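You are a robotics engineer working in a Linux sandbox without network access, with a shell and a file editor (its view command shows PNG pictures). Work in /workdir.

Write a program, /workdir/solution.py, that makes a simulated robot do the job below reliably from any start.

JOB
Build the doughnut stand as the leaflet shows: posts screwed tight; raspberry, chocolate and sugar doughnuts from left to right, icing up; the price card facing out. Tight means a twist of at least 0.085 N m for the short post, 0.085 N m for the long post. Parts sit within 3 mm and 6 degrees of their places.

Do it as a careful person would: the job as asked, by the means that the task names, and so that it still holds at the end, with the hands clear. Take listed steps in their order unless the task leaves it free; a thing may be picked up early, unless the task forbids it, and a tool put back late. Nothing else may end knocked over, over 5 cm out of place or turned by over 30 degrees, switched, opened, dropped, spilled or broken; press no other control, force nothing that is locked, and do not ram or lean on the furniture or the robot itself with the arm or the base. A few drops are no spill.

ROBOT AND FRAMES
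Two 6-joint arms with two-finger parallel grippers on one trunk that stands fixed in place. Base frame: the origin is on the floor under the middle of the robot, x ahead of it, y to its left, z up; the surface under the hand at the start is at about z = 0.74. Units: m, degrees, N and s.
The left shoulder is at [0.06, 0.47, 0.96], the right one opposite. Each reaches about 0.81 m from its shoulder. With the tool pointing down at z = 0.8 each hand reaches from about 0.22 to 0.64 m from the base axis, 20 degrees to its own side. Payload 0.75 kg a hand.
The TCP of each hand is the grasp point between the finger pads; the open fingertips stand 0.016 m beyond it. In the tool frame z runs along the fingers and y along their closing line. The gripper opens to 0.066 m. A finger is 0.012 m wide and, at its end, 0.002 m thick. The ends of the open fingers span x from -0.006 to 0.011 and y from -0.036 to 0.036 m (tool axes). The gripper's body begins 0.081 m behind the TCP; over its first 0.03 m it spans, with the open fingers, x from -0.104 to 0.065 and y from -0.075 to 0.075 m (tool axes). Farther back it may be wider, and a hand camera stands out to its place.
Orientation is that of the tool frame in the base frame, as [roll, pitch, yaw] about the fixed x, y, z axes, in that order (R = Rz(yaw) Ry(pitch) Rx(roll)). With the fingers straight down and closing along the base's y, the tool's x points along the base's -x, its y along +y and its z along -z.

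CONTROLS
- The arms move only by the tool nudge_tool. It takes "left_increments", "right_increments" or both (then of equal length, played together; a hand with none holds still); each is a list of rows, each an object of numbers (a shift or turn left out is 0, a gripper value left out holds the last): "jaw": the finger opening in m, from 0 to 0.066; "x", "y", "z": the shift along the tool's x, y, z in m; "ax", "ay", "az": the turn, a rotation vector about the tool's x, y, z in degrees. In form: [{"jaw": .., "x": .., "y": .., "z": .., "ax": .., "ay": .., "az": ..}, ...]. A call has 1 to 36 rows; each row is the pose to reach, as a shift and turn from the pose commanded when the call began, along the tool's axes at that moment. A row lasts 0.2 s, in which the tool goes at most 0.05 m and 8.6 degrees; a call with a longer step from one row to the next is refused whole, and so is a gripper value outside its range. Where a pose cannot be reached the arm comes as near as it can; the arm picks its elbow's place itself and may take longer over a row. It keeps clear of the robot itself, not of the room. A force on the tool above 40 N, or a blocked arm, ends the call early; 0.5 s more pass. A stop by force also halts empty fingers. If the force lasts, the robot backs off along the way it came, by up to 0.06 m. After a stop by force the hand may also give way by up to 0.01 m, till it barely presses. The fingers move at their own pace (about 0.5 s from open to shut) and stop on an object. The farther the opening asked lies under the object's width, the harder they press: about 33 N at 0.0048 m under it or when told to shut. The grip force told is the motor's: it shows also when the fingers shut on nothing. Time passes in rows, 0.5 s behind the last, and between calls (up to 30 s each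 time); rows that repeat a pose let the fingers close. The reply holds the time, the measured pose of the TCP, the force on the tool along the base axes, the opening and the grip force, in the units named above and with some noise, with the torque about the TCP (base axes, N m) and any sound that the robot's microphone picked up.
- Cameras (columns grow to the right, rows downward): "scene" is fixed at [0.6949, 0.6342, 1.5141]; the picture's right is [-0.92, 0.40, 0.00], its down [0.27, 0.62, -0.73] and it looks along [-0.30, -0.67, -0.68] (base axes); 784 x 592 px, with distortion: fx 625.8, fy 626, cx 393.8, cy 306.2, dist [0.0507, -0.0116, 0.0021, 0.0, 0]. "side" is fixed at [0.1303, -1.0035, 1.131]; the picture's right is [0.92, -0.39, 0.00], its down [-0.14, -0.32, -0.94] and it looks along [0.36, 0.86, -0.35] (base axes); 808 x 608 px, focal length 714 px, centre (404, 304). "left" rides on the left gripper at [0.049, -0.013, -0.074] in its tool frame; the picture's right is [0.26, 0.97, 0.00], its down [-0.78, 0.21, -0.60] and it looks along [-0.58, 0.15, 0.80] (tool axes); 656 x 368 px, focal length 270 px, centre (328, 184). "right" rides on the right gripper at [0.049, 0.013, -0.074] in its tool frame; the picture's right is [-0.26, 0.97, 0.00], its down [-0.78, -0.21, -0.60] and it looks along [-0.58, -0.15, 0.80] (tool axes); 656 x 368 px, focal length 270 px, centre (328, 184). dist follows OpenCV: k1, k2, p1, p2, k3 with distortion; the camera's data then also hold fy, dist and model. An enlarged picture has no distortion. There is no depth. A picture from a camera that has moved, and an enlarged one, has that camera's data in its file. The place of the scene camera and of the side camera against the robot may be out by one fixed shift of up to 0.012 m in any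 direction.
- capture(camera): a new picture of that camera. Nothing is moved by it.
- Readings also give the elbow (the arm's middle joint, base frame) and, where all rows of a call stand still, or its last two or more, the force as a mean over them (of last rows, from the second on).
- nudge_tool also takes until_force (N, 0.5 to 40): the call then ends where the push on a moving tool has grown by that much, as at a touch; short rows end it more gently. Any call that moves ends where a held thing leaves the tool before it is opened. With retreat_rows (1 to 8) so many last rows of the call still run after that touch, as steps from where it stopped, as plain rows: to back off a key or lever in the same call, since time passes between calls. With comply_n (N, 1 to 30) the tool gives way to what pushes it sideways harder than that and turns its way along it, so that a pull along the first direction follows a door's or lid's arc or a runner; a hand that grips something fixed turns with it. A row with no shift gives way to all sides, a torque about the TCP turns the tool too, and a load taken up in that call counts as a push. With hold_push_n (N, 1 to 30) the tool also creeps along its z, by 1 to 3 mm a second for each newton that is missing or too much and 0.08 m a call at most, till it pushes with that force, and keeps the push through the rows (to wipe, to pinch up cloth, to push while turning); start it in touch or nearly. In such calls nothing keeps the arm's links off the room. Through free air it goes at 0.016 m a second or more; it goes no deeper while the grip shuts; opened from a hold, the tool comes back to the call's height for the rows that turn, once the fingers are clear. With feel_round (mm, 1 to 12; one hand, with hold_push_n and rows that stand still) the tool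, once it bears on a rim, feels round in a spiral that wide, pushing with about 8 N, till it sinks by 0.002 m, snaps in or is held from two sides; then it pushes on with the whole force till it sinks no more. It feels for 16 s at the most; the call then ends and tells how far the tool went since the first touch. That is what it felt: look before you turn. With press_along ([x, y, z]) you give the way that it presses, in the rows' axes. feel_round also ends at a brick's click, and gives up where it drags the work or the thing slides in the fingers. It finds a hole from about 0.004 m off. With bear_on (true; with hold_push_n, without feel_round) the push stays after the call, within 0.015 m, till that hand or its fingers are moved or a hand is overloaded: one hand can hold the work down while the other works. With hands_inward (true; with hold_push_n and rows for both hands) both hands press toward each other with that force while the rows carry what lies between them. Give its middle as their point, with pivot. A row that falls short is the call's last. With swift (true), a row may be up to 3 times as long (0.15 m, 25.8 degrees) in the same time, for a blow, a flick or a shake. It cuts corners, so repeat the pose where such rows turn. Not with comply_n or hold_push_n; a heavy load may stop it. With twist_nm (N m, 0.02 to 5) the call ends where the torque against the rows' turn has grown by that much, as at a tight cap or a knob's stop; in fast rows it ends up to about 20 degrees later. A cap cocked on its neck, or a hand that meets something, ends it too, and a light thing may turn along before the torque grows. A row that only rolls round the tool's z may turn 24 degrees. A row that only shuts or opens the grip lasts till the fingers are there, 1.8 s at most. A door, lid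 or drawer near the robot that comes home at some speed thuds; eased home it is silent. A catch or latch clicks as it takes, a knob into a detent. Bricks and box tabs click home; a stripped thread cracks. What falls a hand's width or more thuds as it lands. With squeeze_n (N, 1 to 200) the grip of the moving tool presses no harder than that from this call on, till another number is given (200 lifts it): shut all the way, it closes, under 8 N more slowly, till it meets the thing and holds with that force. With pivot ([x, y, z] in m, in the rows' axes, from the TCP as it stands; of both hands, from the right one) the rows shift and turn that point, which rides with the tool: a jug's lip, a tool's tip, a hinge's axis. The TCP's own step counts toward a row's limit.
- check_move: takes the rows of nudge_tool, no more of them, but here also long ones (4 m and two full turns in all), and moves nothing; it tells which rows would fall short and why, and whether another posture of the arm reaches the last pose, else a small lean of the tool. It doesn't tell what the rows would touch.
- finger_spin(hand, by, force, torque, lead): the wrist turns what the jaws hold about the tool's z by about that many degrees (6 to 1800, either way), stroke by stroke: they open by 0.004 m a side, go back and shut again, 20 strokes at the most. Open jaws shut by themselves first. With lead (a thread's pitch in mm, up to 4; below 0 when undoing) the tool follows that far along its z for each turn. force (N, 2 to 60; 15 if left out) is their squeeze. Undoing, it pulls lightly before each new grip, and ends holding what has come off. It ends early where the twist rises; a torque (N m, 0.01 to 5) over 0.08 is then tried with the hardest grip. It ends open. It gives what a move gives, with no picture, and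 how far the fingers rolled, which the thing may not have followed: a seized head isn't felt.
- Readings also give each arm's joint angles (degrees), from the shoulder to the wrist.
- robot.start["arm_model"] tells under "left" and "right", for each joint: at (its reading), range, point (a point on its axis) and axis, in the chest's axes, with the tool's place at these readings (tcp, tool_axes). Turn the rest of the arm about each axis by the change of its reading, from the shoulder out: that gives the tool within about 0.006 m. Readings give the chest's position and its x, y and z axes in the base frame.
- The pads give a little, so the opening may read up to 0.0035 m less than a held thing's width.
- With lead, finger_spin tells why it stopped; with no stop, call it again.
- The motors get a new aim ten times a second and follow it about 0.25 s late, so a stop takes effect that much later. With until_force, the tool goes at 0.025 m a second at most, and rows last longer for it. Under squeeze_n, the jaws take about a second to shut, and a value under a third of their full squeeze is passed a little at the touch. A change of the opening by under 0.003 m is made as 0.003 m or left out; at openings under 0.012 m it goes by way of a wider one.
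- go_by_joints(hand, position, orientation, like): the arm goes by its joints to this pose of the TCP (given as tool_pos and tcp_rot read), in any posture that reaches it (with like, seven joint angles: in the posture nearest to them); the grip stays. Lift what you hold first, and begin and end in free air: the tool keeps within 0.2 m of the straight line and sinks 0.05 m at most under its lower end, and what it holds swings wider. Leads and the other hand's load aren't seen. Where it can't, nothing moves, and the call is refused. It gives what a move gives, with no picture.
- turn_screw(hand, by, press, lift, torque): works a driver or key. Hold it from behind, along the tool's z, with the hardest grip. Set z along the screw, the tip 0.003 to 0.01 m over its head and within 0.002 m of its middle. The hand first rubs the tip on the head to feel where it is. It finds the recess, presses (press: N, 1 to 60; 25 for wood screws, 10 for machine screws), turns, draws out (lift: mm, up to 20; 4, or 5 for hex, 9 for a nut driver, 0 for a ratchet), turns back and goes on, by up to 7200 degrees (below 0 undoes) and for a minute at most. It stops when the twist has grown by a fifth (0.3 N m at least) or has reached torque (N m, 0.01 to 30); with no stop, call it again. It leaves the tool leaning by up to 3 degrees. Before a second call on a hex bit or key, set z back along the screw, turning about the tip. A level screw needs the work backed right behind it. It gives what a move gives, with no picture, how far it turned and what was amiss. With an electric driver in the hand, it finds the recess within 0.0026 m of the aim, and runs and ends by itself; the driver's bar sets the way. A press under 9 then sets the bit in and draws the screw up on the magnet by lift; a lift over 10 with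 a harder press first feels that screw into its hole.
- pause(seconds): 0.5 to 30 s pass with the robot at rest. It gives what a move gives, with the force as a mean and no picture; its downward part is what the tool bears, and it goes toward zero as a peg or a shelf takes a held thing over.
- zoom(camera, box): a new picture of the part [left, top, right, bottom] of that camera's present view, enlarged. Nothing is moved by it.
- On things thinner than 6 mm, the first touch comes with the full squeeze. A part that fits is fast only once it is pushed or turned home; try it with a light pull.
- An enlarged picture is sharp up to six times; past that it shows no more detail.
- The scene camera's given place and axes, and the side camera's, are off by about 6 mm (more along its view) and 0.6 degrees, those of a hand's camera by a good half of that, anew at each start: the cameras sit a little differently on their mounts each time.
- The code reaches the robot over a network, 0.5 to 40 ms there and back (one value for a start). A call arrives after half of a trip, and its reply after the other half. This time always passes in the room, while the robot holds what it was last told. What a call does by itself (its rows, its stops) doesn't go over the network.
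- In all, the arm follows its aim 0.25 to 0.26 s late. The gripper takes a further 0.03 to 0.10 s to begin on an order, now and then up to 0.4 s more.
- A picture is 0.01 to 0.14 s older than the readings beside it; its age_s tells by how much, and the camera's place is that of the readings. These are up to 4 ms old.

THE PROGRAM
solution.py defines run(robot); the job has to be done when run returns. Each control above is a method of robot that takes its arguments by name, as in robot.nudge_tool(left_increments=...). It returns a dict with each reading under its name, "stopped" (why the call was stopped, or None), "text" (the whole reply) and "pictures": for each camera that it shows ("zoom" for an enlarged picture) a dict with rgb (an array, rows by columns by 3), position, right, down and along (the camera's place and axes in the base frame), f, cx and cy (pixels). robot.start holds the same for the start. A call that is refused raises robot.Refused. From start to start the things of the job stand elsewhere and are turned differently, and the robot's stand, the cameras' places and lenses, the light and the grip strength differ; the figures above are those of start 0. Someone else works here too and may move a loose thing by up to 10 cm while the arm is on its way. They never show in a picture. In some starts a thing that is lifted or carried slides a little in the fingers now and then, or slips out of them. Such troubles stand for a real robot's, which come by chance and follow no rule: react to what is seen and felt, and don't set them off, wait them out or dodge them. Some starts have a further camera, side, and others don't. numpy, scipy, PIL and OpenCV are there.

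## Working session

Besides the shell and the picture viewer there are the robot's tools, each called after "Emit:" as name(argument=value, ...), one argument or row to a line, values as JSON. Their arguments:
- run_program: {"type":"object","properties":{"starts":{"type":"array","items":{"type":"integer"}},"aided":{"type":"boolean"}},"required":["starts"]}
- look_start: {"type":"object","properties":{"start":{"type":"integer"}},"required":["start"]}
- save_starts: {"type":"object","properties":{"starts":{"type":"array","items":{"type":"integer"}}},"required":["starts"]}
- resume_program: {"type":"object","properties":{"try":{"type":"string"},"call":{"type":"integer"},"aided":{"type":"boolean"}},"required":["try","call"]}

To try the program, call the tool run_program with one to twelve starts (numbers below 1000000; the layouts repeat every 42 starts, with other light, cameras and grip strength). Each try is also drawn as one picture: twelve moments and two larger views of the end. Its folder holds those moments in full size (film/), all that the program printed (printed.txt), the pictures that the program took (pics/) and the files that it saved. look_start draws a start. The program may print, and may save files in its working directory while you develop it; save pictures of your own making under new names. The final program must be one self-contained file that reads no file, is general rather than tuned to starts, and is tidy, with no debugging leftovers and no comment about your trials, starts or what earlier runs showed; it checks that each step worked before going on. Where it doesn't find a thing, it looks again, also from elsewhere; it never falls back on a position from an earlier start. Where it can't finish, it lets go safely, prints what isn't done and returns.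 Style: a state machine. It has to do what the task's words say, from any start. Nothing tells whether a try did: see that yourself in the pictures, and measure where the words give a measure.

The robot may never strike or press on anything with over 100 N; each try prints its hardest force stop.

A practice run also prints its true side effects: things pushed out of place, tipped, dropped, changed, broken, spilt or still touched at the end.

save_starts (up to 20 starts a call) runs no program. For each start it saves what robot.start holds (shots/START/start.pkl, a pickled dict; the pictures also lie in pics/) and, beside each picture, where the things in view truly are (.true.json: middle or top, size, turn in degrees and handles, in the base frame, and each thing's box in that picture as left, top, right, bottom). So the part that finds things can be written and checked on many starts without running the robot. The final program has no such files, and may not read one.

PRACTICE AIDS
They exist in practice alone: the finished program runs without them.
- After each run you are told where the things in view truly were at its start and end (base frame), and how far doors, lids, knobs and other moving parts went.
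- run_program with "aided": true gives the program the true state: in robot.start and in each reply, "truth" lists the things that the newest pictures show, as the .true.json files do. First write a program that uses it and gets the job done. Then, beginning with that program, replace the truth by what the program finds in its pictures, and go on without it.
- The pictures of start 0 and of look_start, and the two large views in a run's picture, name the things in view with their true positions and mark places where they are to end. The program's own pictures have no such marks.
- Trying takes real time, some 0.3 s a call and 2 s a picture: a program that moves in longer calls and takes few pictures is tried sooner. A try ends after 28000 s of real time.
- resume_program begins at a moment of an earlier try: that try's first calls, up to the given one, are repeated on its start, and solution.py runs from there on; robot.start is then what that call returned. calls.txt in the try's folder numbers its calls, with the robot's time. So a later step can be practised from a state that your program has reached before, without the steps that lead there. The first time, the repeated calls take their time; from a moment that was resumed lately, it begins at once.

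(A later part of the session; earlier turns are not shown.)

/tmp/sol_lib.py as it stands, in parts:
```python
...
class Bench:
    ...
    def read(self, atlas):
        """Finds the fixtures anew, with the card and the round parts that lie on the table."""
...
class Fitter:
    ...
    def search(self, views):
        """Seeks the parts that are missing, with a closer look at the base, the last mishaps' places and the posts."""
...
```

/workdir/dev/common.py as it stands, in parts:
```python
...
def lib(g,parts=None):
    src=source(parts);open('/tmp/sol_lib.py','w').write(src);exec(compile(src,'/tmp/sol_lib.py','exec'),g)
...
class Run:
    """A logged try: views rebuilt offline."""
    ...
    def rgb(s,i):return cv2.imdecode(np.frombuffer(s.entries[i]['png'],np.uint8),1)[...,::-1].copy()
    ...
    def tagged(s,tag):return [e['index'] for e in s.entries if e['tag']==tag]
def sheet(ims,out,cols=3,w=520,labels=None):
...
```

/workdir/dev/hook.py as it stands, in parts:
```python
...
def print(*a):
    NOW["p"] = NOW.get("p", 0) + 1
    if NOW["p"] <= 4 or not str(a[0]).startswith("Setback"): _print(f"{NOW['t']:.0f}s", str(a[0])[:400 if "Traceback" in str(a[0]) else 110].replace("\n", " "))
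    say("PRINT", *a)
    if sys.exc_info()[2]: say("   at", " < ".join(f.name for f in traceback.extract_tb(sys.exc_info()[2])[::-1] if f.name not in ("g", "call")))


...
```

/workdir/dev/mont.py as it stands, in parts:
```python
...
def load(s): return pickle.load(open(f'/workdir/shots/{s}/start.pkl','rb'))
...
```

```bash
cd /workdir/dev; cat hook.py | head -120; cat > t120.py <<'E'
from common import *
lib(globals())
r=Run('055_start58',globals())
print(r.calls[0].keys())
for c in r.calls[548:573]:
    print({k:(np.round(v,4) if isinstance(v,(np.ndarray,float,list)) and k not in('args',) else v) for k,v in c.items() if k not in('kind','args','truth')})
E
python3 t120.py | cut -c1-400
```

```text
# ================= dev hook
import pickle, time, traceback, sys
np.set_printoptions(precision=1, suppress=True, linewidth=250)
LOG, TAG, TRACE, NOW = [], [""], [], dict(t=0.0, n=0, truth=None)


class Logged:
    def __init__(self, robot):
        self._r, self.start, self.Refused = robot, robot.start, robot.Refused

    def __getattr__(self, name):
        def call(**kw):
            reply = getattr(self._r, name)(**kw)
            NOW["n"] += 1
            NOW["t"] = reply.get("t", NOW["t"])
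            slim = {k: v for k, v in reply.items() if k not in ("pictures", "truth", "text")}
            if reply.get("truth"): NOW["truth"] = reply["truth"]
            if reply.get("sound"): say("SOUND", reply["sound"])
            if reply.get("stopped") and "torque grew" not in reply["stopped"]: say("STOP", reply["stopped"][:110])
            LOG.append(dict(kind="call", n=NOW["n"], name=name, kw=kw, reply=slim, truth=reply.get("truth")))
            return reply
        return call


def nviews(): return sum(e["kind"] == "view" for e in LOG)
def say(*a): TRACE.append(f"{NOW['t']:.0f}s c{NOW['n']} v{nviews() - 1} " + " ".join(str(x) for x in a))
def mm(T): return to_twist(T) * [1e3, 1e3, 1e3, 1, 1, 1]
def note(**kw): LOG.append(dict(kind="note", view=nviews() - 1, **kw))
_view_init = View.__init__


def _logged_view(self, picture, arm=None):
    tint = arm.table_tint if arm else None
    _view_init(self, picture, arm)
    self.index = nviews()
    LOG.append(dict(kind="view", index=self.index, meta={k: v for k, v in picture.items() if k != "rgb"}, tag=TAG[0], tint=tint,
                    png=cv2.imencode(".png", self.rgb[..., ::-1])[1].tobytes(),
                    hand=arm and arm.hand, q=arm and arm.q.copy(), opening=arm and arm.opening, errors=arm and arm.errors.copy()))


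View.__init__ = _logged_view


def wrap_call(owner, name, before=None, after=None, tag=False):
    if owner is not None and not hasattr(owner, name): return
    f = globals()[name] if owner is None else getattr(owner, name)
    def g(*a, **k):
        old = TAG[0]
        if tag: TAG[0] = name
        try:
            if before: before(*a, **k)
            r = f(*a, **k)
            if after: after(r, *a, **k)
            return r
        finally: TAG[0] = old
    if owner is None: globals()[name] = g
    else: setattr(owner, name, g)


def _fit(r, t, views, guess, spread, reaches=True, **k):
    if TAG[0] != "study": say("   fit", t.kind, "held" if k.get("frame") else "", mm(inverse(guess) @ r[0]), "s%.2f" % r[1])
    note(what="fit", thing=t.kind, views=[v.index for v in views], guess=guess, found=r[0], support=r[1], held=bool(k.get("frame")), tag=TAG[0], spread=spread, reaches=reaches)
def _veins(r, view, guess, *a, **k):
    if TAG[0] != "calibrate": say("   veins", r[1], mm(inverse(guess) @ r[0])[[0, 1, 2, 5]]); note(what="veins", guess=guess, found=r[0], n=r[1])
def _bench(r, b, atlas):
    say("bench", {k: len(b.loose(k)) for k in KINDS}, "base", b.stand.pose[:2, 3] * 1e3, round(heading(b.stand.pose[:3, 0])))
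    note(what="bench", views=[v.index for v in atlas.views], **state_of(b))
def state_of(b):
    d = {k: v for k, v in vars(b).items() if k not in ("stand", "things")}
    return pickle.loads(pickle.dumps(dict(d, pose=b.stand.pose, veins=b.stand.veins, things=[(t.kind, t.pose) for t in b.things])))
wrap_call(Thing, "fit", after=_fit)
def _held(r, t, view, held):
    say("   held", t.kind, (r[0][:3, 3] - held[:3, 3]) * 1e3, mm(r[0] @ inverse(held))[3:], "s%.2f" % r[1])
    note(what="fit", thing=t.kind, views=[view.index], guess=held, found=r[0], support=r[1], held=True, tag=TAG[0])
wrap_call(Thing, "fit_held", after=_held)
wrap_call(None, "fit_veins", after=_veins)
wrap_call(None, "fit_slab", after=lambda r, view, guess, *a: TAG[0] != "calibrate" and say("   outlines s%.2f" % r[1], mm(inverse(guess) @ r[0])[[0, 1, 2, 5]]))
wrap_call(Bench, "read", after=_bench)
wrap_call(Stand, "calibrate_on", after=lambda r, s, *a, **k: say("calibrated", len(s.sightings), s.sightings[-1][0].errors / ERROR_SPREAD))
wrap_call(Fitter, "pick", tag=True, before=lambda f, a, t, r: say("pick", a.hand, t.kind, t.place * 1e3, "tilt %.0f az %.0f" % (lean(r[:, 2]), heading(-r[:, 0]))),
          after=lambda r, f, a, t, rot: say("   picked", r, a.opening, a.reply[a.hand + "_grip_force"]))
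wrap_call(Fitter, "press", after=lambda r, f, e, s, d, p, *a, **k: say("   press %.1f of %.1f" % (r * 1e3, d * 1e3), (apply(f.arm.tool, p) - apply(e, p))[:2] * 1e3))
wrap_call(Fitter, "play", after=lambda r, *a: say("   play %.1f" % (r * 1e3)))
wrap_call(Arm, "roll", after=lambda r, a, d, pace=20, **k: d > 0 and d != 75 and say("   roll %.0f" % d, r, k, a.tool[:3, 3] * 1e3, a.reply[a.hand + "_grip_force"]))
wrap_call(Fitter, "drag", tag=True, before=lambda f, a, g, s: say("drag", a.hand, s * 1e3, "tilt %.0f" % lean(g[:3, 2])), after=lambda r, f, *a: say("   base", f.stand.pose[:2, 3] * 1e3, round(heading(f.stand.pose[:3, 0]))))
wrap_call(Fitter, "set_down", tag=True, before=lambda f, s: say("set_down", s[:3, 3] * 1e3))
for _n in ("fit_disc", "stand_post", "tighten", "thread_ring", "insert_card", "survey", "calibrate", "find_base", "ferry", "right_post", "turn_over", "inspect"):
    wrap_call(Fitter, _n, tag=True, before=lambda f, *a, _n=_n, **k: say(_n, *[x for x in a if isinstance(x, int)]))
wrap_call(Job, "inspect", tag=True)
_print = print
def print(*a):
    NOW["p"] = NOW.get("p", 0) + 1
    if NOW["p"] <= 4 or not str(a[0]).startswith("Setback"): _print(f"{NOW['t']:.0f}s", str(a[0])[:400 if "Traceback" in str(a[0]) else 110].replace("\n", " "))
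    say("PRINT", *a)
    if sys.exc_info()[2]: say("   at", " < ".join(f.name for f in traceback.extract_tb(sys.exc_info()[2])[::-1] if f.name not in ("g", "call")))


def dev_main(body):
    def run(robot):
        try:
            body(Logged(robot))
        except Exception:
            print(traceback.format_exc(limit=-3))
        _print("calls", NOW["n"], "t", NOW["t"], "views", nviews(), "cpu", round(time.process_time()), "MB", __import__("resource").getrusage(0).ru_maxrss // 1024)
        pickle.dump(LOG, open("log.pkl", "wb")); open("trace.txt", "w").write("\n".join(TRACE) + "\n")
    return run


def snapshot(job):
    f = job.fitter
    d = state_of(job.bench); d["veins"] = None
    d["extra"] = [{k: v for k, v in vars(t).items() if k not in ("rate", "shape")} for t in job.bench.things]
    return dict(bench=d, arms=[{k: pickle.loads(pickle.dumps(getattr(a, k))) for k in ("errors", "lag_trim", "jaw", "table_tint", "command", "load")} for a in f.arms],
                arm=f.arms.index(f.arm), thing=f.thing and (f.thing.kind, f.thing.pose), held=f.held, call=NOW["n"] + NOW.get("base", 0))


def restore(robot, snap):
    robot.start = dict(robot.start, pictures={h: robot.capture(camera=h)["pictures"][h] for h in ("left", "right")})
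dict_keys(['kind', 'n', 'name', 'kw', 'reply', 'truth'])
{'n': 549, 'name': 'capture', 'kw': {'camera': 'left'}, 'reply': {'stopped': None, 'taken': ''}}
{'n': 550, 'name': 'nudge_tool', 'kw': {'left_increments': [{'x': 0.01112973701120823, 'y': 0.0031971179622712342, 'z': 0.01792058925638873, 'ax': -0.3419573332800627, 'ay': 1.9496754872665565, 'az': -0.23407649131249672, 'jaw': 0.0}, {'x': 0.012654034533083336, 'y': 0.003027677438810328, 'z': 0.022089394546868202, 'ax': -0.30079217156971655, 'ay': 2.020057408109789, 'az': -0.2326620237265959, 'ja
{'n': 551, 'name': 'nudge_tool', 'kw': {'left_increments': [{'x': 0.0005862417001528675, 'y': 0.0002882269120781378, 'z': 0.0012236979304421913, 'ax': -0.020597055266089678, 'ay': 0.01636138680058463, 'az': -0.016777610543436197, 'jaw': 0.0}, {'x': 0.001075323610535972, 'y': 9.489270537410555e-05, 'z': 0.0027900836287420017, 'ax': 0.014731403919665494, 'ay': 0.00897343403978668, 'az': -0.046227444
{'n': 552, 'name': 'nudge_tool', 'kw': {'left_increments': [{'x': -0.006755812590242105, 'y': -0.00043691990846922435, 'z': -0.01252977526080834, 'ax': 0.16808632761931883, 'ay': -1.5505846755183608, 'az': -0.11583009445196356, 'jaw': 0.0}]}, 'reply': {'stopped': None, 't': 763.4, 'left_tool_pos': [0.3476, 0.036, 0.8658], 'left_tcp_rot': [-179.5, 20.1, 126.8], 'left_force': [3.5, -4.7, -1.4], 'lef
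{'n': 553, 'name': 'nudge_tool', 'kw': {'left_increments': [{'x': 0.0005851352400317866, 'y': -0.002122607039761748, 'z': -0.00021487119986540737, 'ax': 0.08001267483031124, 'ay': 0.08404594524380668, 'az': 0.22531009269624752, 'jaw': 0.0}]}, 'reply': {'stopped': None, 't': 764.2, 'left_tool_pos': [0.3473, 0.0362, 0.8663], 'left_tcp_rot': [-179.5, 20.1, 126.8], 'left_force': [3.1, -4.3, -1.9], 'le
{'n': 554, 'name': 'nudge_tool', 'kw': {'left_increments': [{'x': 0.007819223168668621, 'y': 0.002525182192942177, 'z': 0.013812257820186802, 'ax': -0.16475247430891596, 'ay': 1.5617397009483196, 'az': -0.18967008975040925, 'jaw': 0.0}, {'x': 0.008568145701217222, 'y': 0.00029146306957911206, 'z': 0.014913045280374515, 'ax': -0.16390840014725128, 'ay': 1.5330855217147432, 'az': 0.15409014333634968
{'n': 555, 'name': 'nudge_tool', 'kw': {'left_increments': [{'x': -0.0032191747288377592, 'y': -8.990341466014184e-05, 'z': -0.004946758071513013, 'ax': 0.04406721595298378, 'ay': -0.7968823369869882, 'az': -0.015229659776655982, 'jaw': 0.0}]}, 'reply': {'stopped': None, 't': 765.9, 'left_tool_pos': [0.346, 0.0371, 0.8616], 'left_tcp_rot': [-179.7, 19.8, 126.5], 'left_force': [-0.4, 1.0, 5.4], 'le
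{'n': 556, 'name': 'nudge_tool', 'kw': {'left_increments': [{'x': -0.0004854458166870246, 'y': 0.00219270729595078, 'z': 0.005689173098497147, 'ax': -0.10294995933613, 'ay': 0.1681617447828544, 'az': -0.23314675143605249, 'jaw': 0.0}]}, 'reply': {'stopped': None, 't': 766.6, 'left_tool_pos': [0.3461, 0.0371, 0.8616], 'left_tcp_rot': [-179.7, 19.8, 126.5], 'left_force': [-3.8, 6.7, 5.9], 'left_torq
{'n': 557, 'name': 'nudge_tool', 'kw': {'left_increments': [{'x': 0.0006536882331169003, 'y': -0.0002709933792883201, 'z': 4.3628548478946705e-05, 'ax': 0.06415138093133269, 'ay': 0.17041465685175652, 'az': 0.03490880468005184, 'jaw': 0.0}, {'x': 0.005295721091857886, 'y': 0.0002410717410740726, 'z': 0.0034995392417050963, 'ax': -0.03689188582552185, 'ay': 0.6316658176651265, 'az': 0.0104319214169
{'n': 558, 'name': 'nudge_tool', 'kw': {'left_increments': [{'x': 0.0003580890542371762, 'y': -0.0002742174067854042, 'z': -0.000603840225240293, 'ax': 0.004083242065571968, 'ay': 0.13537451123851144, 'az': 0.03963792742374534, 'jaw': 0.0}, {'x': 0.000418998632969958, 'y': 0.002291722436175536, 'z': 0.0014539830949521493, 'ax': -0.08704960468795206, 'ay': 0.0007790535220192608, 'az': -0.2415060068
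{'n': 559, 'name': 'nudge_tool', 'kw': {'left_increments': [{'x': -0.005186854261752805, 'y': 0.0010054267942532502, 'z': -0.004854863322435343, 'ax': 0.0380625620358721, 'ay': -0.5755334759285181, 'az': 0.059740986868342415, 'jaw': 0.0}, {'x': -0.0052930380568483315, 'y': 0.002809856176043679, 'z': -0.003740193631377453, 'ax': 0.027978304371999958, 'ay': -0.6341085852504471, 'az': 0.2698523307256
{'n': 560, 'name': 'nudge_tool', 'kw': {'left_increments': [{'x': -0.004384161922282859, 'y': -0.009647208711315969, 'z': -0.003464550563813007, 'ax': 0.4129521990282245, 'ay': -0.5861320651363633, 'az': 0.13002105820069346, 'jaw': 0.0}, {'x': -0.004582760416340814, 'y': -0.010986118075837492, 'z': -0.0021953721894844014, 'ax': 0.24129455556632745, 'ay': -0.6235008373827337, 'az': -0.1033961337407
{'n': 561, 'name': 'nudge_tool', 'kw': {'left_increments': [{'x': 0.004616061663653692, 'y': 0.00759538163089718, 'z': 0.0009033778519786928, 'ax': -0.2839000115352928, 'ay': 0.7118950135901062, 'az': -0.06442203432028634, 'jaw': 0.0}, {'x': 0.004540342820930243, 'y': 0.007941569803431192, 'z': 0.0021252723687726904, 'ax': -0.23025922636045312, 'ay': 0.6259226914647048, 'az': 0.09990684264473124, 
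{'n': 562, 'name': 'nudge_tool', 'kw': {'left_increments': [{'x': 0.00020804993333628508, 'y': -0.002611673997467312, 'z': -0.0012608189491698507, 'ax': 0.11249127696515981, 'ay': 0.09419932005717412, 'az': 0.01463757208057675, 'jaw': 0.0}, {'x': -8.887182587624665e-07, 'y': 1.2063119098015829e-05, 'z': -3.661377867558713e-10, 'ax': -0.0034586661140923966, 'ay': -0.000263208092340332, 'az': -0.276
{'n': 563, 'name': 'nudge_tool', 'kw': {'left_increments': [{'x': 0.0004801828313811263, 'y': -0.0026475600119697518, 'z': -0.0005092860977038427, 'ax': 0.11482119881944389, 'ay': 0.08845991908596919, 'az': 0.3177184626641592, 'jaw': 0.0}, {'x': 0.005302990501662774, 'y': 0.000242322440749565, 'z': 0.0034907143848259548, 'ax': -0.036964943456638755, 'ay': 0.63166793256129, 'az': 0.0103962348189393
{'n': 564, 'name': 'nudge_tool', 'kw': {'left_increments': [{'x': -0.009094254754689002, 'y': 0.0008957186916663806, 'z': -0.0127334844514424, 'ax': 0.0771988539377454, 'ay': -1.2524358187290334, 'az': 0.022586253853702207, 'jaw': 0.0}, {'x': -0.014443005381865881, 'y': 0.002526766827267546, 'z': -0.015406158412009319, 'ax': 0.09331052843610678, 'ay': -1.9784315729198794, 'az': 0.24951072721849898
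{'n': 565, 'name': 'nudge_tool', 'kw': {'left_increments': [{'x': 0.0010230919320397547, 'y': -0.009587620122167129, 'z': 0.0001804260471439667, 'ax': 0.28516362704199827, 'ay': 0.18077758783436446, 'az': 0.18061736740111833, 'jaw': 0.0}, {'x': -0.00014914886414185702, 'y': -0.010846183692448108, 'z': -7.22737925008543e-05, 'ax': 0.2340293102033052, 'ay': -0.07963317340765831, 'az': -0.10137255398
{'n': 566, 'name': 'nudge_tool', 'kw': {'left_increments': [{'x': 0.006658307765089022, 'y': 0.006873993300602843, 'z': 0.002654422428023717, 'ax': -0.32132626178392903, 'ay': 1.0321612215955744, 'az': -0.1513715035532637, 'jaw': 0.0}, {'x': 0.007972657690157536, 'y': 0.007522550679067486, 'z': 0.0034250344104749253, 'ax': -0.2979159407522611, 'ay': 1.143898903831736, 'az': -0.16091160622209083, '
{'n': 567, 'name': 'capture', 'kw': {'camera': 'left'}, 'reply': {'stopped': None, 'taken': ''}}
{'n': 568, 'name': 'nudge_tool', 'kw': {'left_increments': [{'x': -0.0024499515652094406, 'y': -0.0015574508379932461, 'z': 0.0035448272345459664, 'ax': 0.14265875929291186, 'ay': -0.2924056295777159, 'az': -0.171522932139012, 'jaw': 0.0}, {'x': 0.003917850325075356, 'y': -0.0005705513597740741, 'z': 0.007013138718702017, 'ax': 0.01628503796002557, 'ay': 0.6992195298220992, 'az': -0.20792129293568
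{'n': 569, 'name': 'nudge_tool', 'kw': {'left_increments': [{'x': -0.012404621747184152, 'y': -0.004565603261882989, 'z': -0.012772509954895539, 'ax': 0.35309177113680806, 'ay': -2.403642216560412, 'az': 0.3576166832201161, 'jaw': 0.026000000000000002}, {'x': -0.012404621747184152, 'y': -0.004565603261882989, 'z': -0.012772509954895539, 'ax': 0.35309177113680806, 'ay': -2.403642216560412, 'az': 0.
{'n': 570, 'name': 'nudge_tool', 'kw': {'left_increments': [{'x': 0.0031874145070280857, 'y': 0.0009613129669213683, 'z': -0.011226437733540151, 'ax': -0.1745963679080368, 'ay': 0.5012373748777241, 'az': 0.10860397023819798, 'jaw': 0.026000000000000002}, {'x': 0.0032037414321934854, 'y': -0.00140296106886717, 'z': -0.019914785636492405, 'ax': -0.07234039828876877, 'ay': 0.517677208455861, 'az': 0.
{'n': 571, 'name': 'nudge_tool', 'kw': {'left_increments': [{'x': -0.003856917290958717, 'y': 0.0023881922367539055, 'z': 0.008052358999229403, 'ax': -0.3008483891497158, 'ay': 1.4646593168446054, 'az': -1.5868938422241599, 'jaw': 0.036}, {'x': -0.0060955541691828374, 'y': 0.004787107941561064, 'z': 0.010006844530524805, 'ax': -0.5002208303150549, 'ay': 3.6393175064428736, 'az': -3.652357755622949
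{'n': 572, 'name': 'capture', 'kw': {'camera': 'left'}, 'reply': {'stopped': None, 'taken': ''}}
{'n': 573, 'name': 'pause', 'kw': {'seconds': 1.0}, 'reply': {'stopped': None, 't': 784.2, 'left_tool_pos': [0.3482, 0.0333, 0.895], 'left_tcp_rot': [-179.4, 0.7, 142.2], 'left_force': [-4.2, 4.6, -0.2], 'left_mean force': [-3.44, 5.18, -0.35], 'left_torque': [-0.06, -0.06, -0.04], 'left_opening': 0.0355, 'left_grip_force': 0.1, 'left_joint angles': [56.4, 37.0, 0.0, 66.3, 0.4, 75.8, 18.5], 'left_
```

```bash
cd /workdir/dev; cat > t120.py <<'E'
from common import *
lib(globals())
r=Run('055_start58',globals())
for c in r.calls[526:573]:
    y=c['reply']
    if 't' in y:print(c['n'],y['t'],(np.array(y['left_tool_pos'])*1e3).round(1),y['left_tcp_rot'],y['left_force'],y['left_torque'],y['left_opening'],y['stopped'],y.get('sound'))
    else:print(c['n'],'capture',[(t['name'],t['centre'],t.get('tilt')) for t in c['truth'] or [] if 'post' in t['name'] or 'stand' in t['name'] or 'base' in t['name']])
crop=lambda i,x,y:cv2.resize(r.rgb(i)[max(y-45,0):y+75,x-60:x+60],None,fx=4,fy=4,interpolation=cv2.INTER_CUBIC)
r2=Run('055_start58',globals())
ims=[crop(i,345,45) for i in (79,80,81)]
i2=r.tagged('stand_post');print(i2)
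ims+=[crop(i,345,45) for i in i2[:4]]
sheet(ims,'a.png',4,480)
E
python3 t120.py | cut -c1-300; cat ../src/30_arm.py
```

```text
527 capture [('marble stand base', [0.415, 0.096, 0.762], 0), ('short post', [0.5, 0.116, 0.819], 0)]
528 741.3 [348.4  39.  871.7] [-179.7, 20.2, 126.7] [-2.6, 3.4, -1.0] [0.08, 0.02, 0.0] 0.0125 None None
529 742.7 [347.1  38.8 866.3] [-179.9, 20.0, 126.7] [0.7, -0.7, 2.3] [0.06, 0.01, -0.02] 0.0125 None None
530 743.5 [346.7  38.1 865.2] [-179.9, 20.4, 126.1] [2.1, -2.2, -0.6] [-0.01, 0.02, 0.02] 0.0125 None None
531 744.2 [346.1  38.3 864.8] [-179.8, 20.2, 126.4] [-0.7, 2.5, -2.7] [-0.01, -0.07, -0.06] 0.0125 None None
532 744.9 [345.9  38.  865.3] [-179.7, 20.2, 126.6] [-0.7, 1.1, -1.6] [-0.04, -0.08, 0.01] 0.0125 None None
533 745.7 [346.6  36.9 867.2] [-179.7, 20.3, 126.6] [-0.7, 2.7, -1.1] [-0.05, -0.06, 0.01] 0.0125 None None
534 746.6 [346.4  38.  863.7] [-179.9, 20.1, 126.4] [1.2, -1.2, 1.5] [0.0, 0.03, -0.02] 0.0125 None None
535 747.3 [345.8  37.9 861.9] [-179.9, 19.9, 126.3] [-0.2, -0.8, 2.2] [0.07, 0.0, -0.01] 0.0125 None None
536 748.1 [345.9  37.8 861.9] [-179.9, 20.0, 126.3] [-2.7, 3.6, 5.2] [0.22, 0.1, 0.11] 0.0125 None None
537 749.0 [346.   37.7 861.8] [-179.8, 20.3, 126.4] [-1.6, 2.8, 10.7] [0.2, 0.07, 0.01] 0.0125 None None
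538 750.0 [346.1  37.7 861.8] [-179.7, 20.1, 126.4] [-6.0, 9.2, 8.9] [0.01, -0.02, 0.01] 0.0125 None None
539 750.9 [346.2  37.8 861.7] [-179.8, 20.1, 126.2] [-2.9, 1.0, 10.4] [0.11, 0.15, -0.03] 0.0125 None None
540 751.8 [346.   37.7 861.8] [-179.8, 20.0, 126.6] [-4.6, 9.1, 4.2] [-0.11, -0.01, -0.02] 0.0125 None None
541 752.8 [346.1  37.7 861.7] [-179.7, 20.3, 126.7] [-2.8, 3.7, 9.6] [-0.04, 0.04, 0.01] 0.0125 None None
542 753.5 [346.   37.7 861.8] [-179.7, 20.3, 126.6] [-5.7, 8.2, 5.0] [0.02, -0.08, 0.03] 0.0125 None None
543 754.4 [346.1  37.7 861.7] [-179.7, 20.3, 126.6] [-6.3, 7.6, 6.4] [0.13, -0.06, 0.03] 0.0125 None None
544 755.4 [346.2  37.7 862.3] [-179.8, 20.1, 126.2] [-4.2, 1.9, -1.3] [0.03, 0.09, 0.0] 0.0125 None None
545 756.3 [346.4  34.1 866.4] [-179.5, 20.4, 126.9] [-1.7, 2.3, -0.2] [0.07, 0.07, 0.0] 0.0125 None None
546 757.2 [346.2  34.7 865.7] [-179.6, 20.3, 126.7] [0.7, -2.7, 4.6] [0.12, 0.08, 0.04] 0.0125 None None
547 758.4 [348.4  35.4 878.7] [-179.7, 20.6, 126.5] [1.9, -2.9, -3.3] [0.06, 0.03, 0.09] 0.0125 None None
548 760.0 [347.3  37.4 885.6] [-179.9, 20.4, 126.6] [2.1, -2.4, -2.6] [-0.01, -0.05, -0.01] 0.0125 None None
549 capture [('marble stand base', [0.415, 0.096, 0.762], 0), ('short post', [0.5, 0.116, 0.819], 0)]
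550 761.4 [347.6  37.2 872.7] [180.0, 20.1, 126.4] [1.1, -0.5, 1.1] [0.03, 0.06, 0.0] 0.0125 None None
551 762.7 [348.1  36.3 865.6] [179.9, 20.1, 126.4] [0.9, 0.2, 4.0] [0.07, 0.01, 0.0] 0.0125 None None
552 763.4 [347.6  36.  865.8] [-179.5, 20.1, 126.8] [3.5, -4.7, -1.4] [0.02, 0.0, 0.03] 0.0125 None None
553 764.2 [347.3  36.2 866.3] [-179.5, 20.1, 126.8] [3.1, -4.3, -1.9] [-0.07, 0.01, 0.04] 0.0125 None None
554 765.1 [347.1  37.1 862.7] [-179.7, 19.9, 126.7] [1.7, -0.4, 1.6] [0.02, 0.05, 0.0] 0.0125 None None
555 765.9 [346.   37.1 861.6] [-179.7, 19.8, 126.5] [-0.4, 1.0, 5.4] [0.14, 0.04, 0.04] 0.0125 None None
556 766.6 [346.1  37.1 861.6] [-179.7, 19.8, 126.5] [-3.8, 6.7, 5.9] [0.16, 0.13, 0.01] 0.0125 None None
557 767.5 [346.1  37.  861.5] [-179.9, 19.9, 126.5] [-4.1, 4.2, 12.8] [0.13, 0.15, 0.03] 0.0125 None None
558 768.5 [346.1  37.  861.4] [-179.9, 20.1, 126.4] [-4.4, 5.0, 12.9] [0.2, 0.15, 0.03] 0.0125 None None
559 769.4 [346.2  37.2 861.5] [-179.6, 20.1, 126.1] [-6.1, 6.9, 6.2] [-0.03, -0.09, 0.04] 0.0125 None None
560 770.4 [346.1  36.9 861.5] [-179.8, 20.0, 126.9] [-5.2, 10.5, 5.3] [0.1, 0.16, -0.02] 0.0125 None None
561 771.3 [346.2  37.  861.5] [-179.8, 20.0, 126.5] [-3.8, 5.4, 7.9] [0.24, 0.13, 0.03] 0.0125 None None
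562 772.2 [346.2  36.9 861.4] [-179.8, 20.0, 126.4] [-4.6, 5.2, 9.2] [0.22, 0.14, 0.03] 0.0125 None None
563 773.2 [346.2  37.  861.4] [-179.8, 20.0, 126.5] [-3.9, 5.3, 10.4] [-0.06, 0.04, -0.07] 0.0125 None None
564 774.1 [346.   37.3 861.6] [-179.8, 19.8, 126.0] [-2.8, 2.3, -7.3] [-0.16, -0.01, 0.0] 0.0125 None None
565 775.0 [347.2  33.  866.2] [-179.9, 20.5, 126.5] [-1.8, 3.3, 0.0] [0.07, -0.03, -0.01] 0.0125 None None
566 776.2 [346.9  33.3 865.5] [-179.6, 20.9, 126.4] [1.5, -4.1, 3.9] [0.02, -0.03, 0.05] 0.0125 None None
567 capture [('marble stand base', [0.415, 0.096, 0.762], 0), ('short post', [0.5, 0.116, 0.819], 0)]
568 777.4 [347.2  33.5 865.4] [-179.7, 21.0, 126.4] [-1.2, -1.2, 7.5] [-0.23, 0.04, -0.03] 0.0125 None None
569 778.7 [346.9  35.3 863.4] [-179.9, 20.5, 126.3] [-1.4, 2.2, -1.0] [-0.01, 0.01, -0.01] 0.0255 None None
570 780.1 [339.3  45.7 896.9] [179.9, 20.3, 126.4] [2.5, -2.5, -1.4] [-0.01, -0.03, -0.01] 0.0255 None None
571 782.4 [347.9  33.5 894.6] [-179.4, 0.7, 142.2] [-3.9, 5.3, -1.0] [-0.02, -0.06, -0.03] 0.0355 None None
572 capture [('marble stand base', [0.415, 0.096, 0.762], 0), ('short post', [0.5, 0.116, 0.819], 0)]
573 784.2 [348.2  33.3 895. ] [-179.4, 0.7, 142.2] [-4.2, 4.6, -0.2] [-0.06, -0.06, -0.04] 0.0355 None None
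[65, 66, 72, 73, 79, 80, 81]
# ---------------------------------------------------------------- the arms
SHOULDERS = {"left": np.array([0.06, 0.47, 0.96]), "right": np.array([0.06, -0.47, 0.96])}
UPPER_ARM = np.array([0.06, 0.0, 0.30])
FOREARM, HAND_LENGTH = 0.30, 0.1998
JOINT_LOW = np.array([-110.0, -60.0, 22.0, -100.0, 6.0, -168.0])
JOINT_HIGH = np.array([110.0, 69.5, 165.0, 100.0, 121.0, 168.0])
COMPLIANCE = np.array([0.75, 0.15, 0.15, 0.5, 0.4, 0.0])    # how far each joint gives, in degrees a newton metre
MOST_LEAD = 0.06                                            # an arm that trails its command by more counts as blocked
WIDE_OPEN = 0.066
HAND_FOCAL, HAND_PICTURE = 270.0, np.array([656, 368])
FINGERTIP = np.array([0.0035, 0.0, 0.016])
# Cross sections of a finger: z, lowest x, highest x, inner and outer y beyond the half opening.
FINGER = np.array([[0.016, -0.002, 0.009, 0.0, 0.002], [-0.025, -0.017, 0.018, 0.0035, 0.020],
                   [-0.045, -0.028, 0.028, 0.005, 0.026], [-0.068, -0.021, 0.020, 0.007, 0.026]])
HAND_BODY = np.vstack([block((-0.020, -0.075, -0.097), (0.020, 0.075, -0.078), 0.014),
                       block((0.038, -0.025, -0.097), (0.065, 0.025, -0.082), 0.014),
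                       block((0.043, -0.025, -0.082), (0.056, 0.025, -0.073), 0.014),
                       block((-0.116, -0.025, -0.135), (-0.060, 0.025, -0.095), 0.018),
                       block((-0.040, -0.030, -0.200), (0.040, 0.030, -0.100), 0.030)])


def finger_section(row, side, opening):
    z, x0, x1, y0, y1 = row
    return [[x, side * (opening / 2 + y), z] for x in (x0, (x0 + x1) / 2, x1) for y in (y0, y1)]


def hand_points(opening):
    """Points all over the hand, in the tool frame."""
    rows = [[np.interp(-z, -FINGER[:, 0], column) for column in FINGER.T]
            for z in np.linspace(FINGER[0, 0], FINGER[-1, 0], 13)]
    return np.vstack([HAND_BODY] + [finger_section(row, side, opening) for row in rows for side in (-1, 1)])


class Arm:
    """One arm, with a model of its joint errors and of its joints' friction.

    Poses are true poses in the base frame; joints are in the terms of the readings.
    """

    def __init__(self, robot, hand):
        self.robot, self.hand = robot, hand
        self.side = 1.0 if hand == "right" else -1.0
        self.shoulder = SHOULDERS[hand]
        self.errors = np.zeros(15)          # joint offsets, gravity flex, camera mount
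        self.lag_trim = np.zeros((6, 2))    # learnt part of the lag, by joint and direction
        self.command = None                 # joints last commanded; None when not known
        self.load = None                    # points of the held thing, in the tool frame
        self.table_tint = None
        self.take_reading(robot.start)
        self.jaw = self.opening
        self.nominal_mount = inverse(self.forward(self.q)) @ picture_pose(robot.start["pictures"][hand])

    # ---- model
    def chain(self, q):
        turned = rot_z(self.side * q[0])
        upper = turned @ rot_y(q[1])
        fore = upper @ rot_y(q[2])
        rolled = fore @ rot_z(self.side * q[3])
        tool = rolled @ rot_y(q[4]) @ rot_z(self.side * q[5])
        elbow = self.shoulder + upper @ UPPER_ARM
        wrist = elbow + fore[:, 2] * FOREARM
        points = np.array([self.shoulder, self.shoulder, elbow, wrist, wrist, wrist])
        axes = np.array([self.side * UP, turned[:, 1], turned[:, 1], self.side * fore[:, 2], rolled[:, 1],
                         self.side * tool[:, 2]])
        return pose(wrist + tool[:, 2] * HAND_LENGTH, tool), points, axes

    def forward(self, q):
        return self.chain(q)[0]

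    def backward(self, tool):
        wrist = tool[:3, 3] - tool[:3, 2] * HAND_LENGTH - self.shoulder
        span, upper = np.linalg.norm(wrist), np.linalg.norm(UPPER_ARM)
        if not 0.1 < span < upper + FOREARM:
            return None
        at_shoulder = np.degrees(np.arccos((upper ** 2 + span ** 2 - FOREARM ** 2) / (2 * upper * span)))
        at_wrist = np.degrees(np.arccos((FOREARM ** 2 + span ** 2 - upper ** 2) / (2 * FOREARM * span)))
        slope = heading((wrist[2], np.hypot(wrist[0], wrist[1])))
        lift = slope - at_shoulder - heading(UPPER_ARM[[2, 0]])
        rest = (rot_z(heading(wrist)) @ rot_y(slope + at_wrist)).T @ tool[:3, :3]
        return np.array([self.side * heading(wrist), lift, slope + at_wrist - lift, self.side * heading(rest[:, 2]),
                         np.degrees(np.arccos(np.clip(rest[2, 2], -1, 1))),
                         self.side * heading((-rest[2, 0], rest[2, 1]))])

    @staticmethod
    def weight_torques(q):
        """Rough torques of the arm's own weight about the shoulder, the elbow and the wrist (N m)."""
        upper = np.linalg.norm(UPPER_ARM) * np.sin(np.radians(q[1] + heading(UPPER_ARM[[2, 0]])))
        fore = FOREARM * np.sin(np.radians(q[1] + q[2]))
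        hand = 0.08 * np.sin(np.radians(q[1] + q[2] + q[4] * np.sign(np.cos(np.radians(q[3])))))
        return 7.85 * np.array([2.5 * upper + 1.5 * fore + hand, 1.5 * fore + hand, hand])

    def joint_errors(self, q, errors):
        total = errors[:6].copy()
        total[[1, 2, 4]] += errors[6:9] * self.weight_torques(q)
        return total

    def tool_at(self, q, errors=None):
        return self.forward(q + self.joint_errors(q, self.errors if errors is None else errors))

    def mount(self, errors=None):
        return self.nominal_mount @ from_twist((self.errors if errors is None else errors)[9:])

    def joints_for(self, tool):
        """The readings at which the tool truly has this pose, or None if it is out of reach."""
        q = self.backward(tool)
        if q is None:
            return None
        q = q - self.joint_errors(q - self.joint_errors(q, self.errors), self.errors)
        return q if np.all(q > JOINT_LOW) and np.all(q < JOINT_HIGH) else None

    @property
    def tool(self):
        return self.tool_at(self.q)

    def bearing(self, place):
        return heading(np.asarray(place)[:2] - self.shoulder[:2])

    def take_reading(self, reply):
        """Fuses the rounded joint angles with the finer readings of the tool and the elbow."""
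        q = np.delete(np.array(reply[self.hand + "_joint angles"], float), 2)
        turn = Rotation.from_euler("xyz", reply[self.hand + "_tcp_rot"], degrees=True).as_matrix()
        tool, points, axes = self.chain(q)
        at_tool = np.radians(np.cross(axes, tool[:3, 3] - points).T)
        at_elbow = np.radians(np.cross(axes, points[2] - points).T) * (np.arange(6) < 2)
        metre = 700.0
        slopes = np.vstack([np.eye(6), axes.T, metre * at_tool, metre * at_elbow])
        misses = np.r_[np.zeros(6), to_twist(pose(rotation=turn @ tool[:3, :3].T))[3:],
                       metre * (reply[self.hand + "_tool_pos"] - tool[:3, 3]),
                       metre * (reply[self.hand + "_elbow"] - points[2])]
        self.q = q + np.linalg.lstsq(slopes, misses, rcond=None)[0]
        self.opening = reply[self.hand + "_opening"]
        self.reply = reply

    # ---- motion
    def lag(self, q, way):
        """How far each joint ends from its command when it moves the given way (-1, 0 or 1)."""
        shoulder, elbow, wrist = self.weight_torques(q)
        sag = np.array([0.0, 0.165 * shoulder, 0.15 * elbow, 0.0, 0.1 + 0.3 * wrist, 0.0])
        friction = np.array([0.30, 0.108 * abs(shoulder), 0.42, 0.18, 0.22, 0.40])
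        trim = np.where(way == 0, self.lag_trim.mean(1), self.lag_trim[np.arange(6), (way > 0).astype(int)])
        return sag - way * friction + trim

    def sync(self):
        """Makes the commanded pose known again, without moving."""
        command = self.q - self.lag(self.q, np.zeros(6))
        command[2] = max(command[2], JOINT_LOW[2] - 6.0)
        tool = self.forward(command)
        self.take_reading(self.robot.go_by_joints(
            hand=self.hand, position=tool[:3, 3].tolist(), like=np.insert(command, 2, 0.0).tolist(),
            orientation=Rotation.from_matrix(tool[:3, :3]).as_euler("xyz", degrees=True).tolist()))
        self.command = command

    def nudge(self, twists, **options):
        rows = [dict(zip(("x", "y", "z", "ax", "ay", "az"), map(float, twist)), jaw=min(float(self.jaw), WIDE_OPEN))
                for twist in twists]
        self.command = None
        self.take_reading(self.robot.nudge_tool(**{self.hand + "_increments": rows}, **options))
        if "out of reach" in self.reply["text"]:
            raise Setback(f"the {self.hand} arm fell short of a pose")

    def send(self, commands, **options):
        """Plays joint commands, a row each, with rows put in between where a step is too long."""
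        if self.command is None:
            self.sync()
        rows = [self.command]
        for command in commands:
            step = to_twist(inverse(self.forward(rows[-1])) @ self.forward(command))
            parts = int(max(np.linalg.norm(step[:3]) / 0.045, np.linalg.norm(step[3:]) / 8.0)) + 1
            rows += list(np.linspace(rows[-1], command, parts + 1)[1:])
        for first in range(1, len(rows), 36):
            origin = inverse(self.forward(self.command))
            batch = rows[first:first + 36]
            self.nudge([to_twist(origin @ self.forward(row)) for row in batch], **options)
            if self.reply["stopped"]:
                raise Setback(f"the {self.hand} arm was stopped: {self.reply['stopped']}")
            self.command = batch[-1]

    def follow(self, path, learn=True, rest=0):
        """Leads the joints along a path, commanding each ahead by its friction."""
        if self.command is None:
            self.sync()
        way, anchor, commands = np.zeros(6), self.q.copy(), []
        for q in path:
            moving = np.abs(q - anchor) > (0.04, 0.07, 0.08, 0.1, 0.1, 0.3)
            way = np.where(moving, np.sign(q - anchor), way)
            anchor = np.where(moving, q, anchor)
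            commands.append(q - self.lag(q, way))
        self.send(commands + commands[-1:] * rest)
        miss = self.q - path[-1]
        if learn and np.abs(miss).max() < 2.0:
            for joint in np.flatnonzero(way):
                self.lag_trim[joint, int(way[joint] > 0)] += 0.4 * miss[joint]
            self.lag_trim = np.clip(self.lag_trim, -0.7, 0.7)

    def line_path(self, start, goal, speed):
        """Joints along a straight line of the tool, a row apart; None if a part is out of reach."""
        twist = to_twist(inverse(start) @ goal)
        rows = int(max(np.linalg.norm(twist[:3]) / (0.2 * speed), np.linalg.norm(twist[3:]) / 5.0)) + 1
        path = [self.joints_for(start @ from_twist(twist * (row + 1) / rows)) for row in range(rows)]
        return None if any(q is None for q in path) else path

    def line(self, goal, speed=0.05, **options):
        path = self.line_path(self.tool, goal, speed)
        if path is None:
            raise Setback(f"a pose is out of the {self.hand} arm's reach")
        self.follow(path, **options)

    def glide(self, corners, speed=0.2):
        """Runs through joint corners with a soft start and a soft stop."""
        corners = np.array([self.q] + list(corners))
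        tools = [self.forward(q) for q in corners]
        steps = [to_twist(inverse(a) @ b) for a, b in zip(tools, tools[1:])]
        rows = np.cumsum([0.0] + [max(np.linalg.norm(step[:3]) / (0.2 * speed), np.linalg.norm(step[3:]) / 7.5,
                                      np.abs(turn).max() / 7.5, 1e-3)
                                  for step, turn in zip(steps, np.diff(corners, axis=0))])
        count = int(np.ceil(rows[-1])) + 3
        paces = np.minimum(1.0, np.minimum(np.arange(1, count + 1), np.arange(count, 0, -1)) / 3.0)
        stations = np.cumsum(paces) / paces.sum() * rows[-1]
        self.follow([np.array([np.interp(s, rows, column) for column in corners.T]) for s in stations], rest=1)

    def settle(self, goal, point=FINGERTIP, level=0.0007, height=0.001, tries=8):
        """Corrects the pose until a point of the tool is within the tolerances of its place."""
        for _ in range(tries):
            miss = apply(self.tool, point) - apply(goal, point)
            if np.hypot(miss[0], miss[1]) <= level and abs(miss[2]) <= height:
                return True
            self.line(goal)
        return False

    def grip(self, opening, squeeze=200, rows=3):
        """Sets the fingers while the arm stands still."""
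        self.jaw = opening
        if self.command is None:
            self.nudge(np.zeros((rows, 6)), squeeze_n=squeeze)
        else:
            self.send([self.q - self.lag(self.q, np.zeros(6))] * rows, squeeze_n=squeeze)

    def roll(self, degrees, pace=20.0, **options):
        """Turns the tool about its own axis; tells whether the turn ran to its end."""
        if self.command is None:
            self.sync()
        angles, command = np.linspace(0, degrees, int(abs(degrees) / pace) + 2)[1:], self.command
        self.nudge([(0, 0, 0, 0, 0, angle) for angle in angles], **options)
        self.command = None if self.reply["stopped"] else command + np.eye(6)[5] * self.side * degrees
        return not self.reply["stopped"]

    def haul(self, shift):
        """Pulls a heavy load along a level line, bearing a part of its weight, for as far as the arm's strength goes."""
        start, length = self.tool, np.linalg.norm(shift)
        force, progress = 4.0 * shift / length + 6.0 * UP, []
        while len(progress) < 8 or progress[-1] > progress[-8] + 0.003:
            progress.append((self.tool[:3, 3] - start[:3, 3]) @ shift / length)
            behind, aim = (shifted(start, shift * min(1.0, (progress[-1] + ahead) / length) + 0.002 * UP)
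                           for ahead in (0.0, 0.01))
            origin, q = self.joints_for(behind), self.joints_for(aim)
            if progress[-1] > length - 0.004 or self.opening < 0.001 or origin is None or q is None:
                return
            _, points, axes = self.chain(q)
            free = q - self.lag(q, np.sign(q - origin) * (np.abs(q - origin) > 0.1))
            give = COMPLIANCE[:, None] * np.cross(axes, aim[:3, 3] - points)
            while flat_distance(self.forward(free + give @ force)[:3, 3], self.forward(self.q)[:3, 3]) > MOST_LEAD:
                force[:2] *= 0.95
            self.send(np.linspace(self.command, free + give @ force, 3)[1:])
            force += (200.0, 200.0, 1500.0) * (aim[:3, 3] - self.tool[:3, 3])
            force[2] = np.clip(force[2], -3.0, 20.0)

    # ---- the hand's camera
    def look(self):
        return View(self.robot.capture(camera=self.hand)["pictures"][self.hand], self)
```

View /workdir/out/a.png

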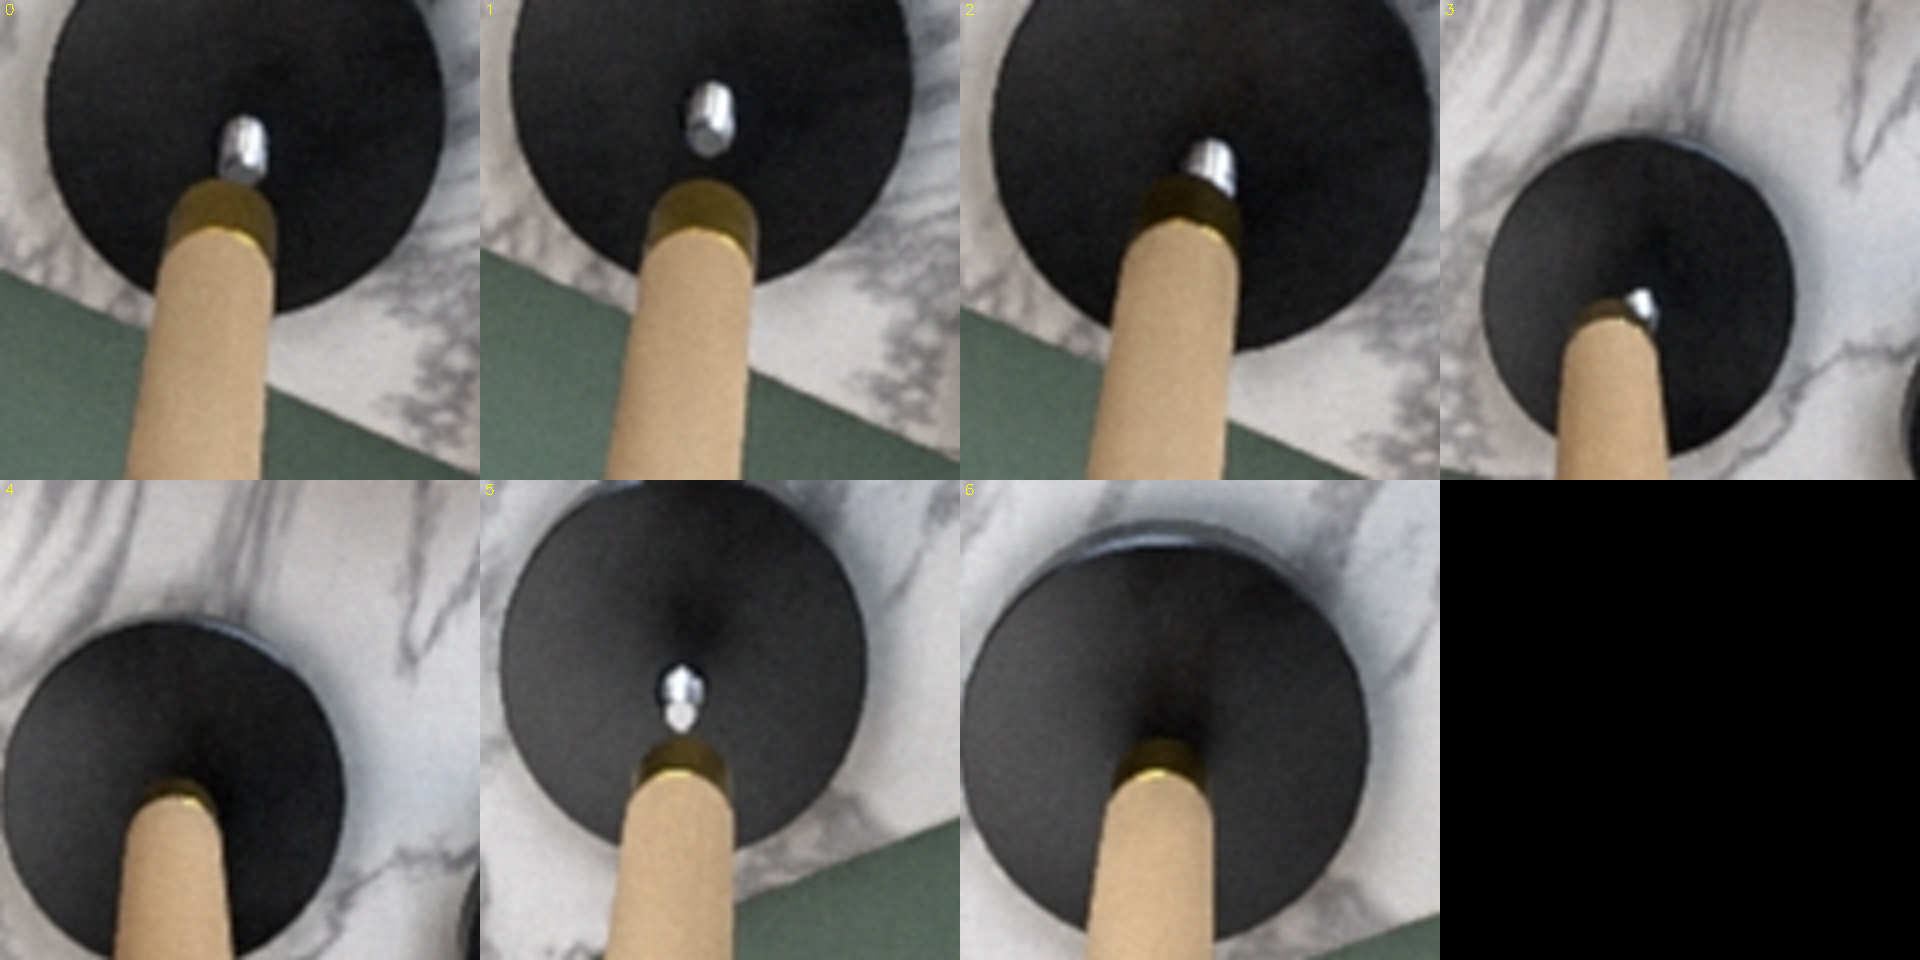

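```bash
cd /workdir/dev; cat > t121.py <<'E'
import glob,re,pickle,numpy as np
out=[]
for d in sorted(glob.glob('/workdir/runs/04[59]*')+glob.glob('/workdir/runs/05[45]*')):
    try:L=open(d+'/trace.txt').read().split('\n')
    except: continue
    log=pickle.load(open(d+'/log.pkl','rb'));C={e['n']:e for e in log if e['kind']=='call'}
    for i,l in enumerate(L):
        if re.search(r' tighten \d',l) and 'held ' in L[i-2] and 'play' in L[i-3]:
            cap=int(L[i-2].split()[1][1:]);pr=int(L[i-4].split()[1][1:])
            h='left' if 'left_increments' in C[pr]['kw'] else 'right'
            z=lambda n:C[n]['reply'][h+'_tool_pos'][2]*1e3
            out.append((round(z(cap+1)-z(pr),1),round(z(cap-1)-z(pr),1),d[-11:],l.split()[0],L[i-3].split()[-1]))
for o in sorted(out)[-25:]:print(o)
print(len(out),np.percentile([o[0] for o in out],[0,10,50,90]))
E
python3 t121.py
```

```text
(0.2, 1.5, '049_start45', '700s', '1.0')
(0.2, 3.8, '045_start60', '962s', '0.1')
(0.3, 0.1, '045_start64', '721s', '0.1')
(0.3, 0.2, '054_start58', '600s', '0.3')
(0.3, 0.2, '055_start88', '662s', '0.6')
(0.3, 0.6, '054_start44', '883s', '1.0')
(0.3, 1.0, '049_start48', '1205s', '1.7')
(0.3, 1.8, '055_start55', '379s', '0.5')
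(0.3, 1.9, '055_start93', '545s', '0.5')
(0.4, 0.9, '055_start87', '764s', '0.8')
(0.5, 2.6, '45_start102', '407s', '0.3')
(0.5, 3.2, '054_start55', '725s', '0.7')
(0.6, 0.6, '045_start60', '1123s', '0.2')
(0.6, 1.1, '049_start57', '657s', '0.6')
(0.6, 1.6, '055_start87', '946s', '1.0')
(0.6, 2.5, '045_start90', '803s', '0.7')
(0.7, 0.6, '049_start42', '648s', '1.2')
(0.7, 0.8, '045_start42', '768s', '0.7')
(0.8, 0.0, '054_start54', '523s', '1.0')
(0.9, 1.4, '045_start56', '558s', '0.4')
(1.0, 1.2, '049_start48', '1027s', '0.4')
(1.0, 1.8, '049_start46', '915s', '0.3')
(1.4, 1.3, '055_start55', '697s', '0.6')
(3.7, 4.0, '049_start46', '335s', '0.6')
(4.0, 4.1, '055_start58', '780s', '1.4')
96 [-0.3 -0.2  0.1  0.6]
```

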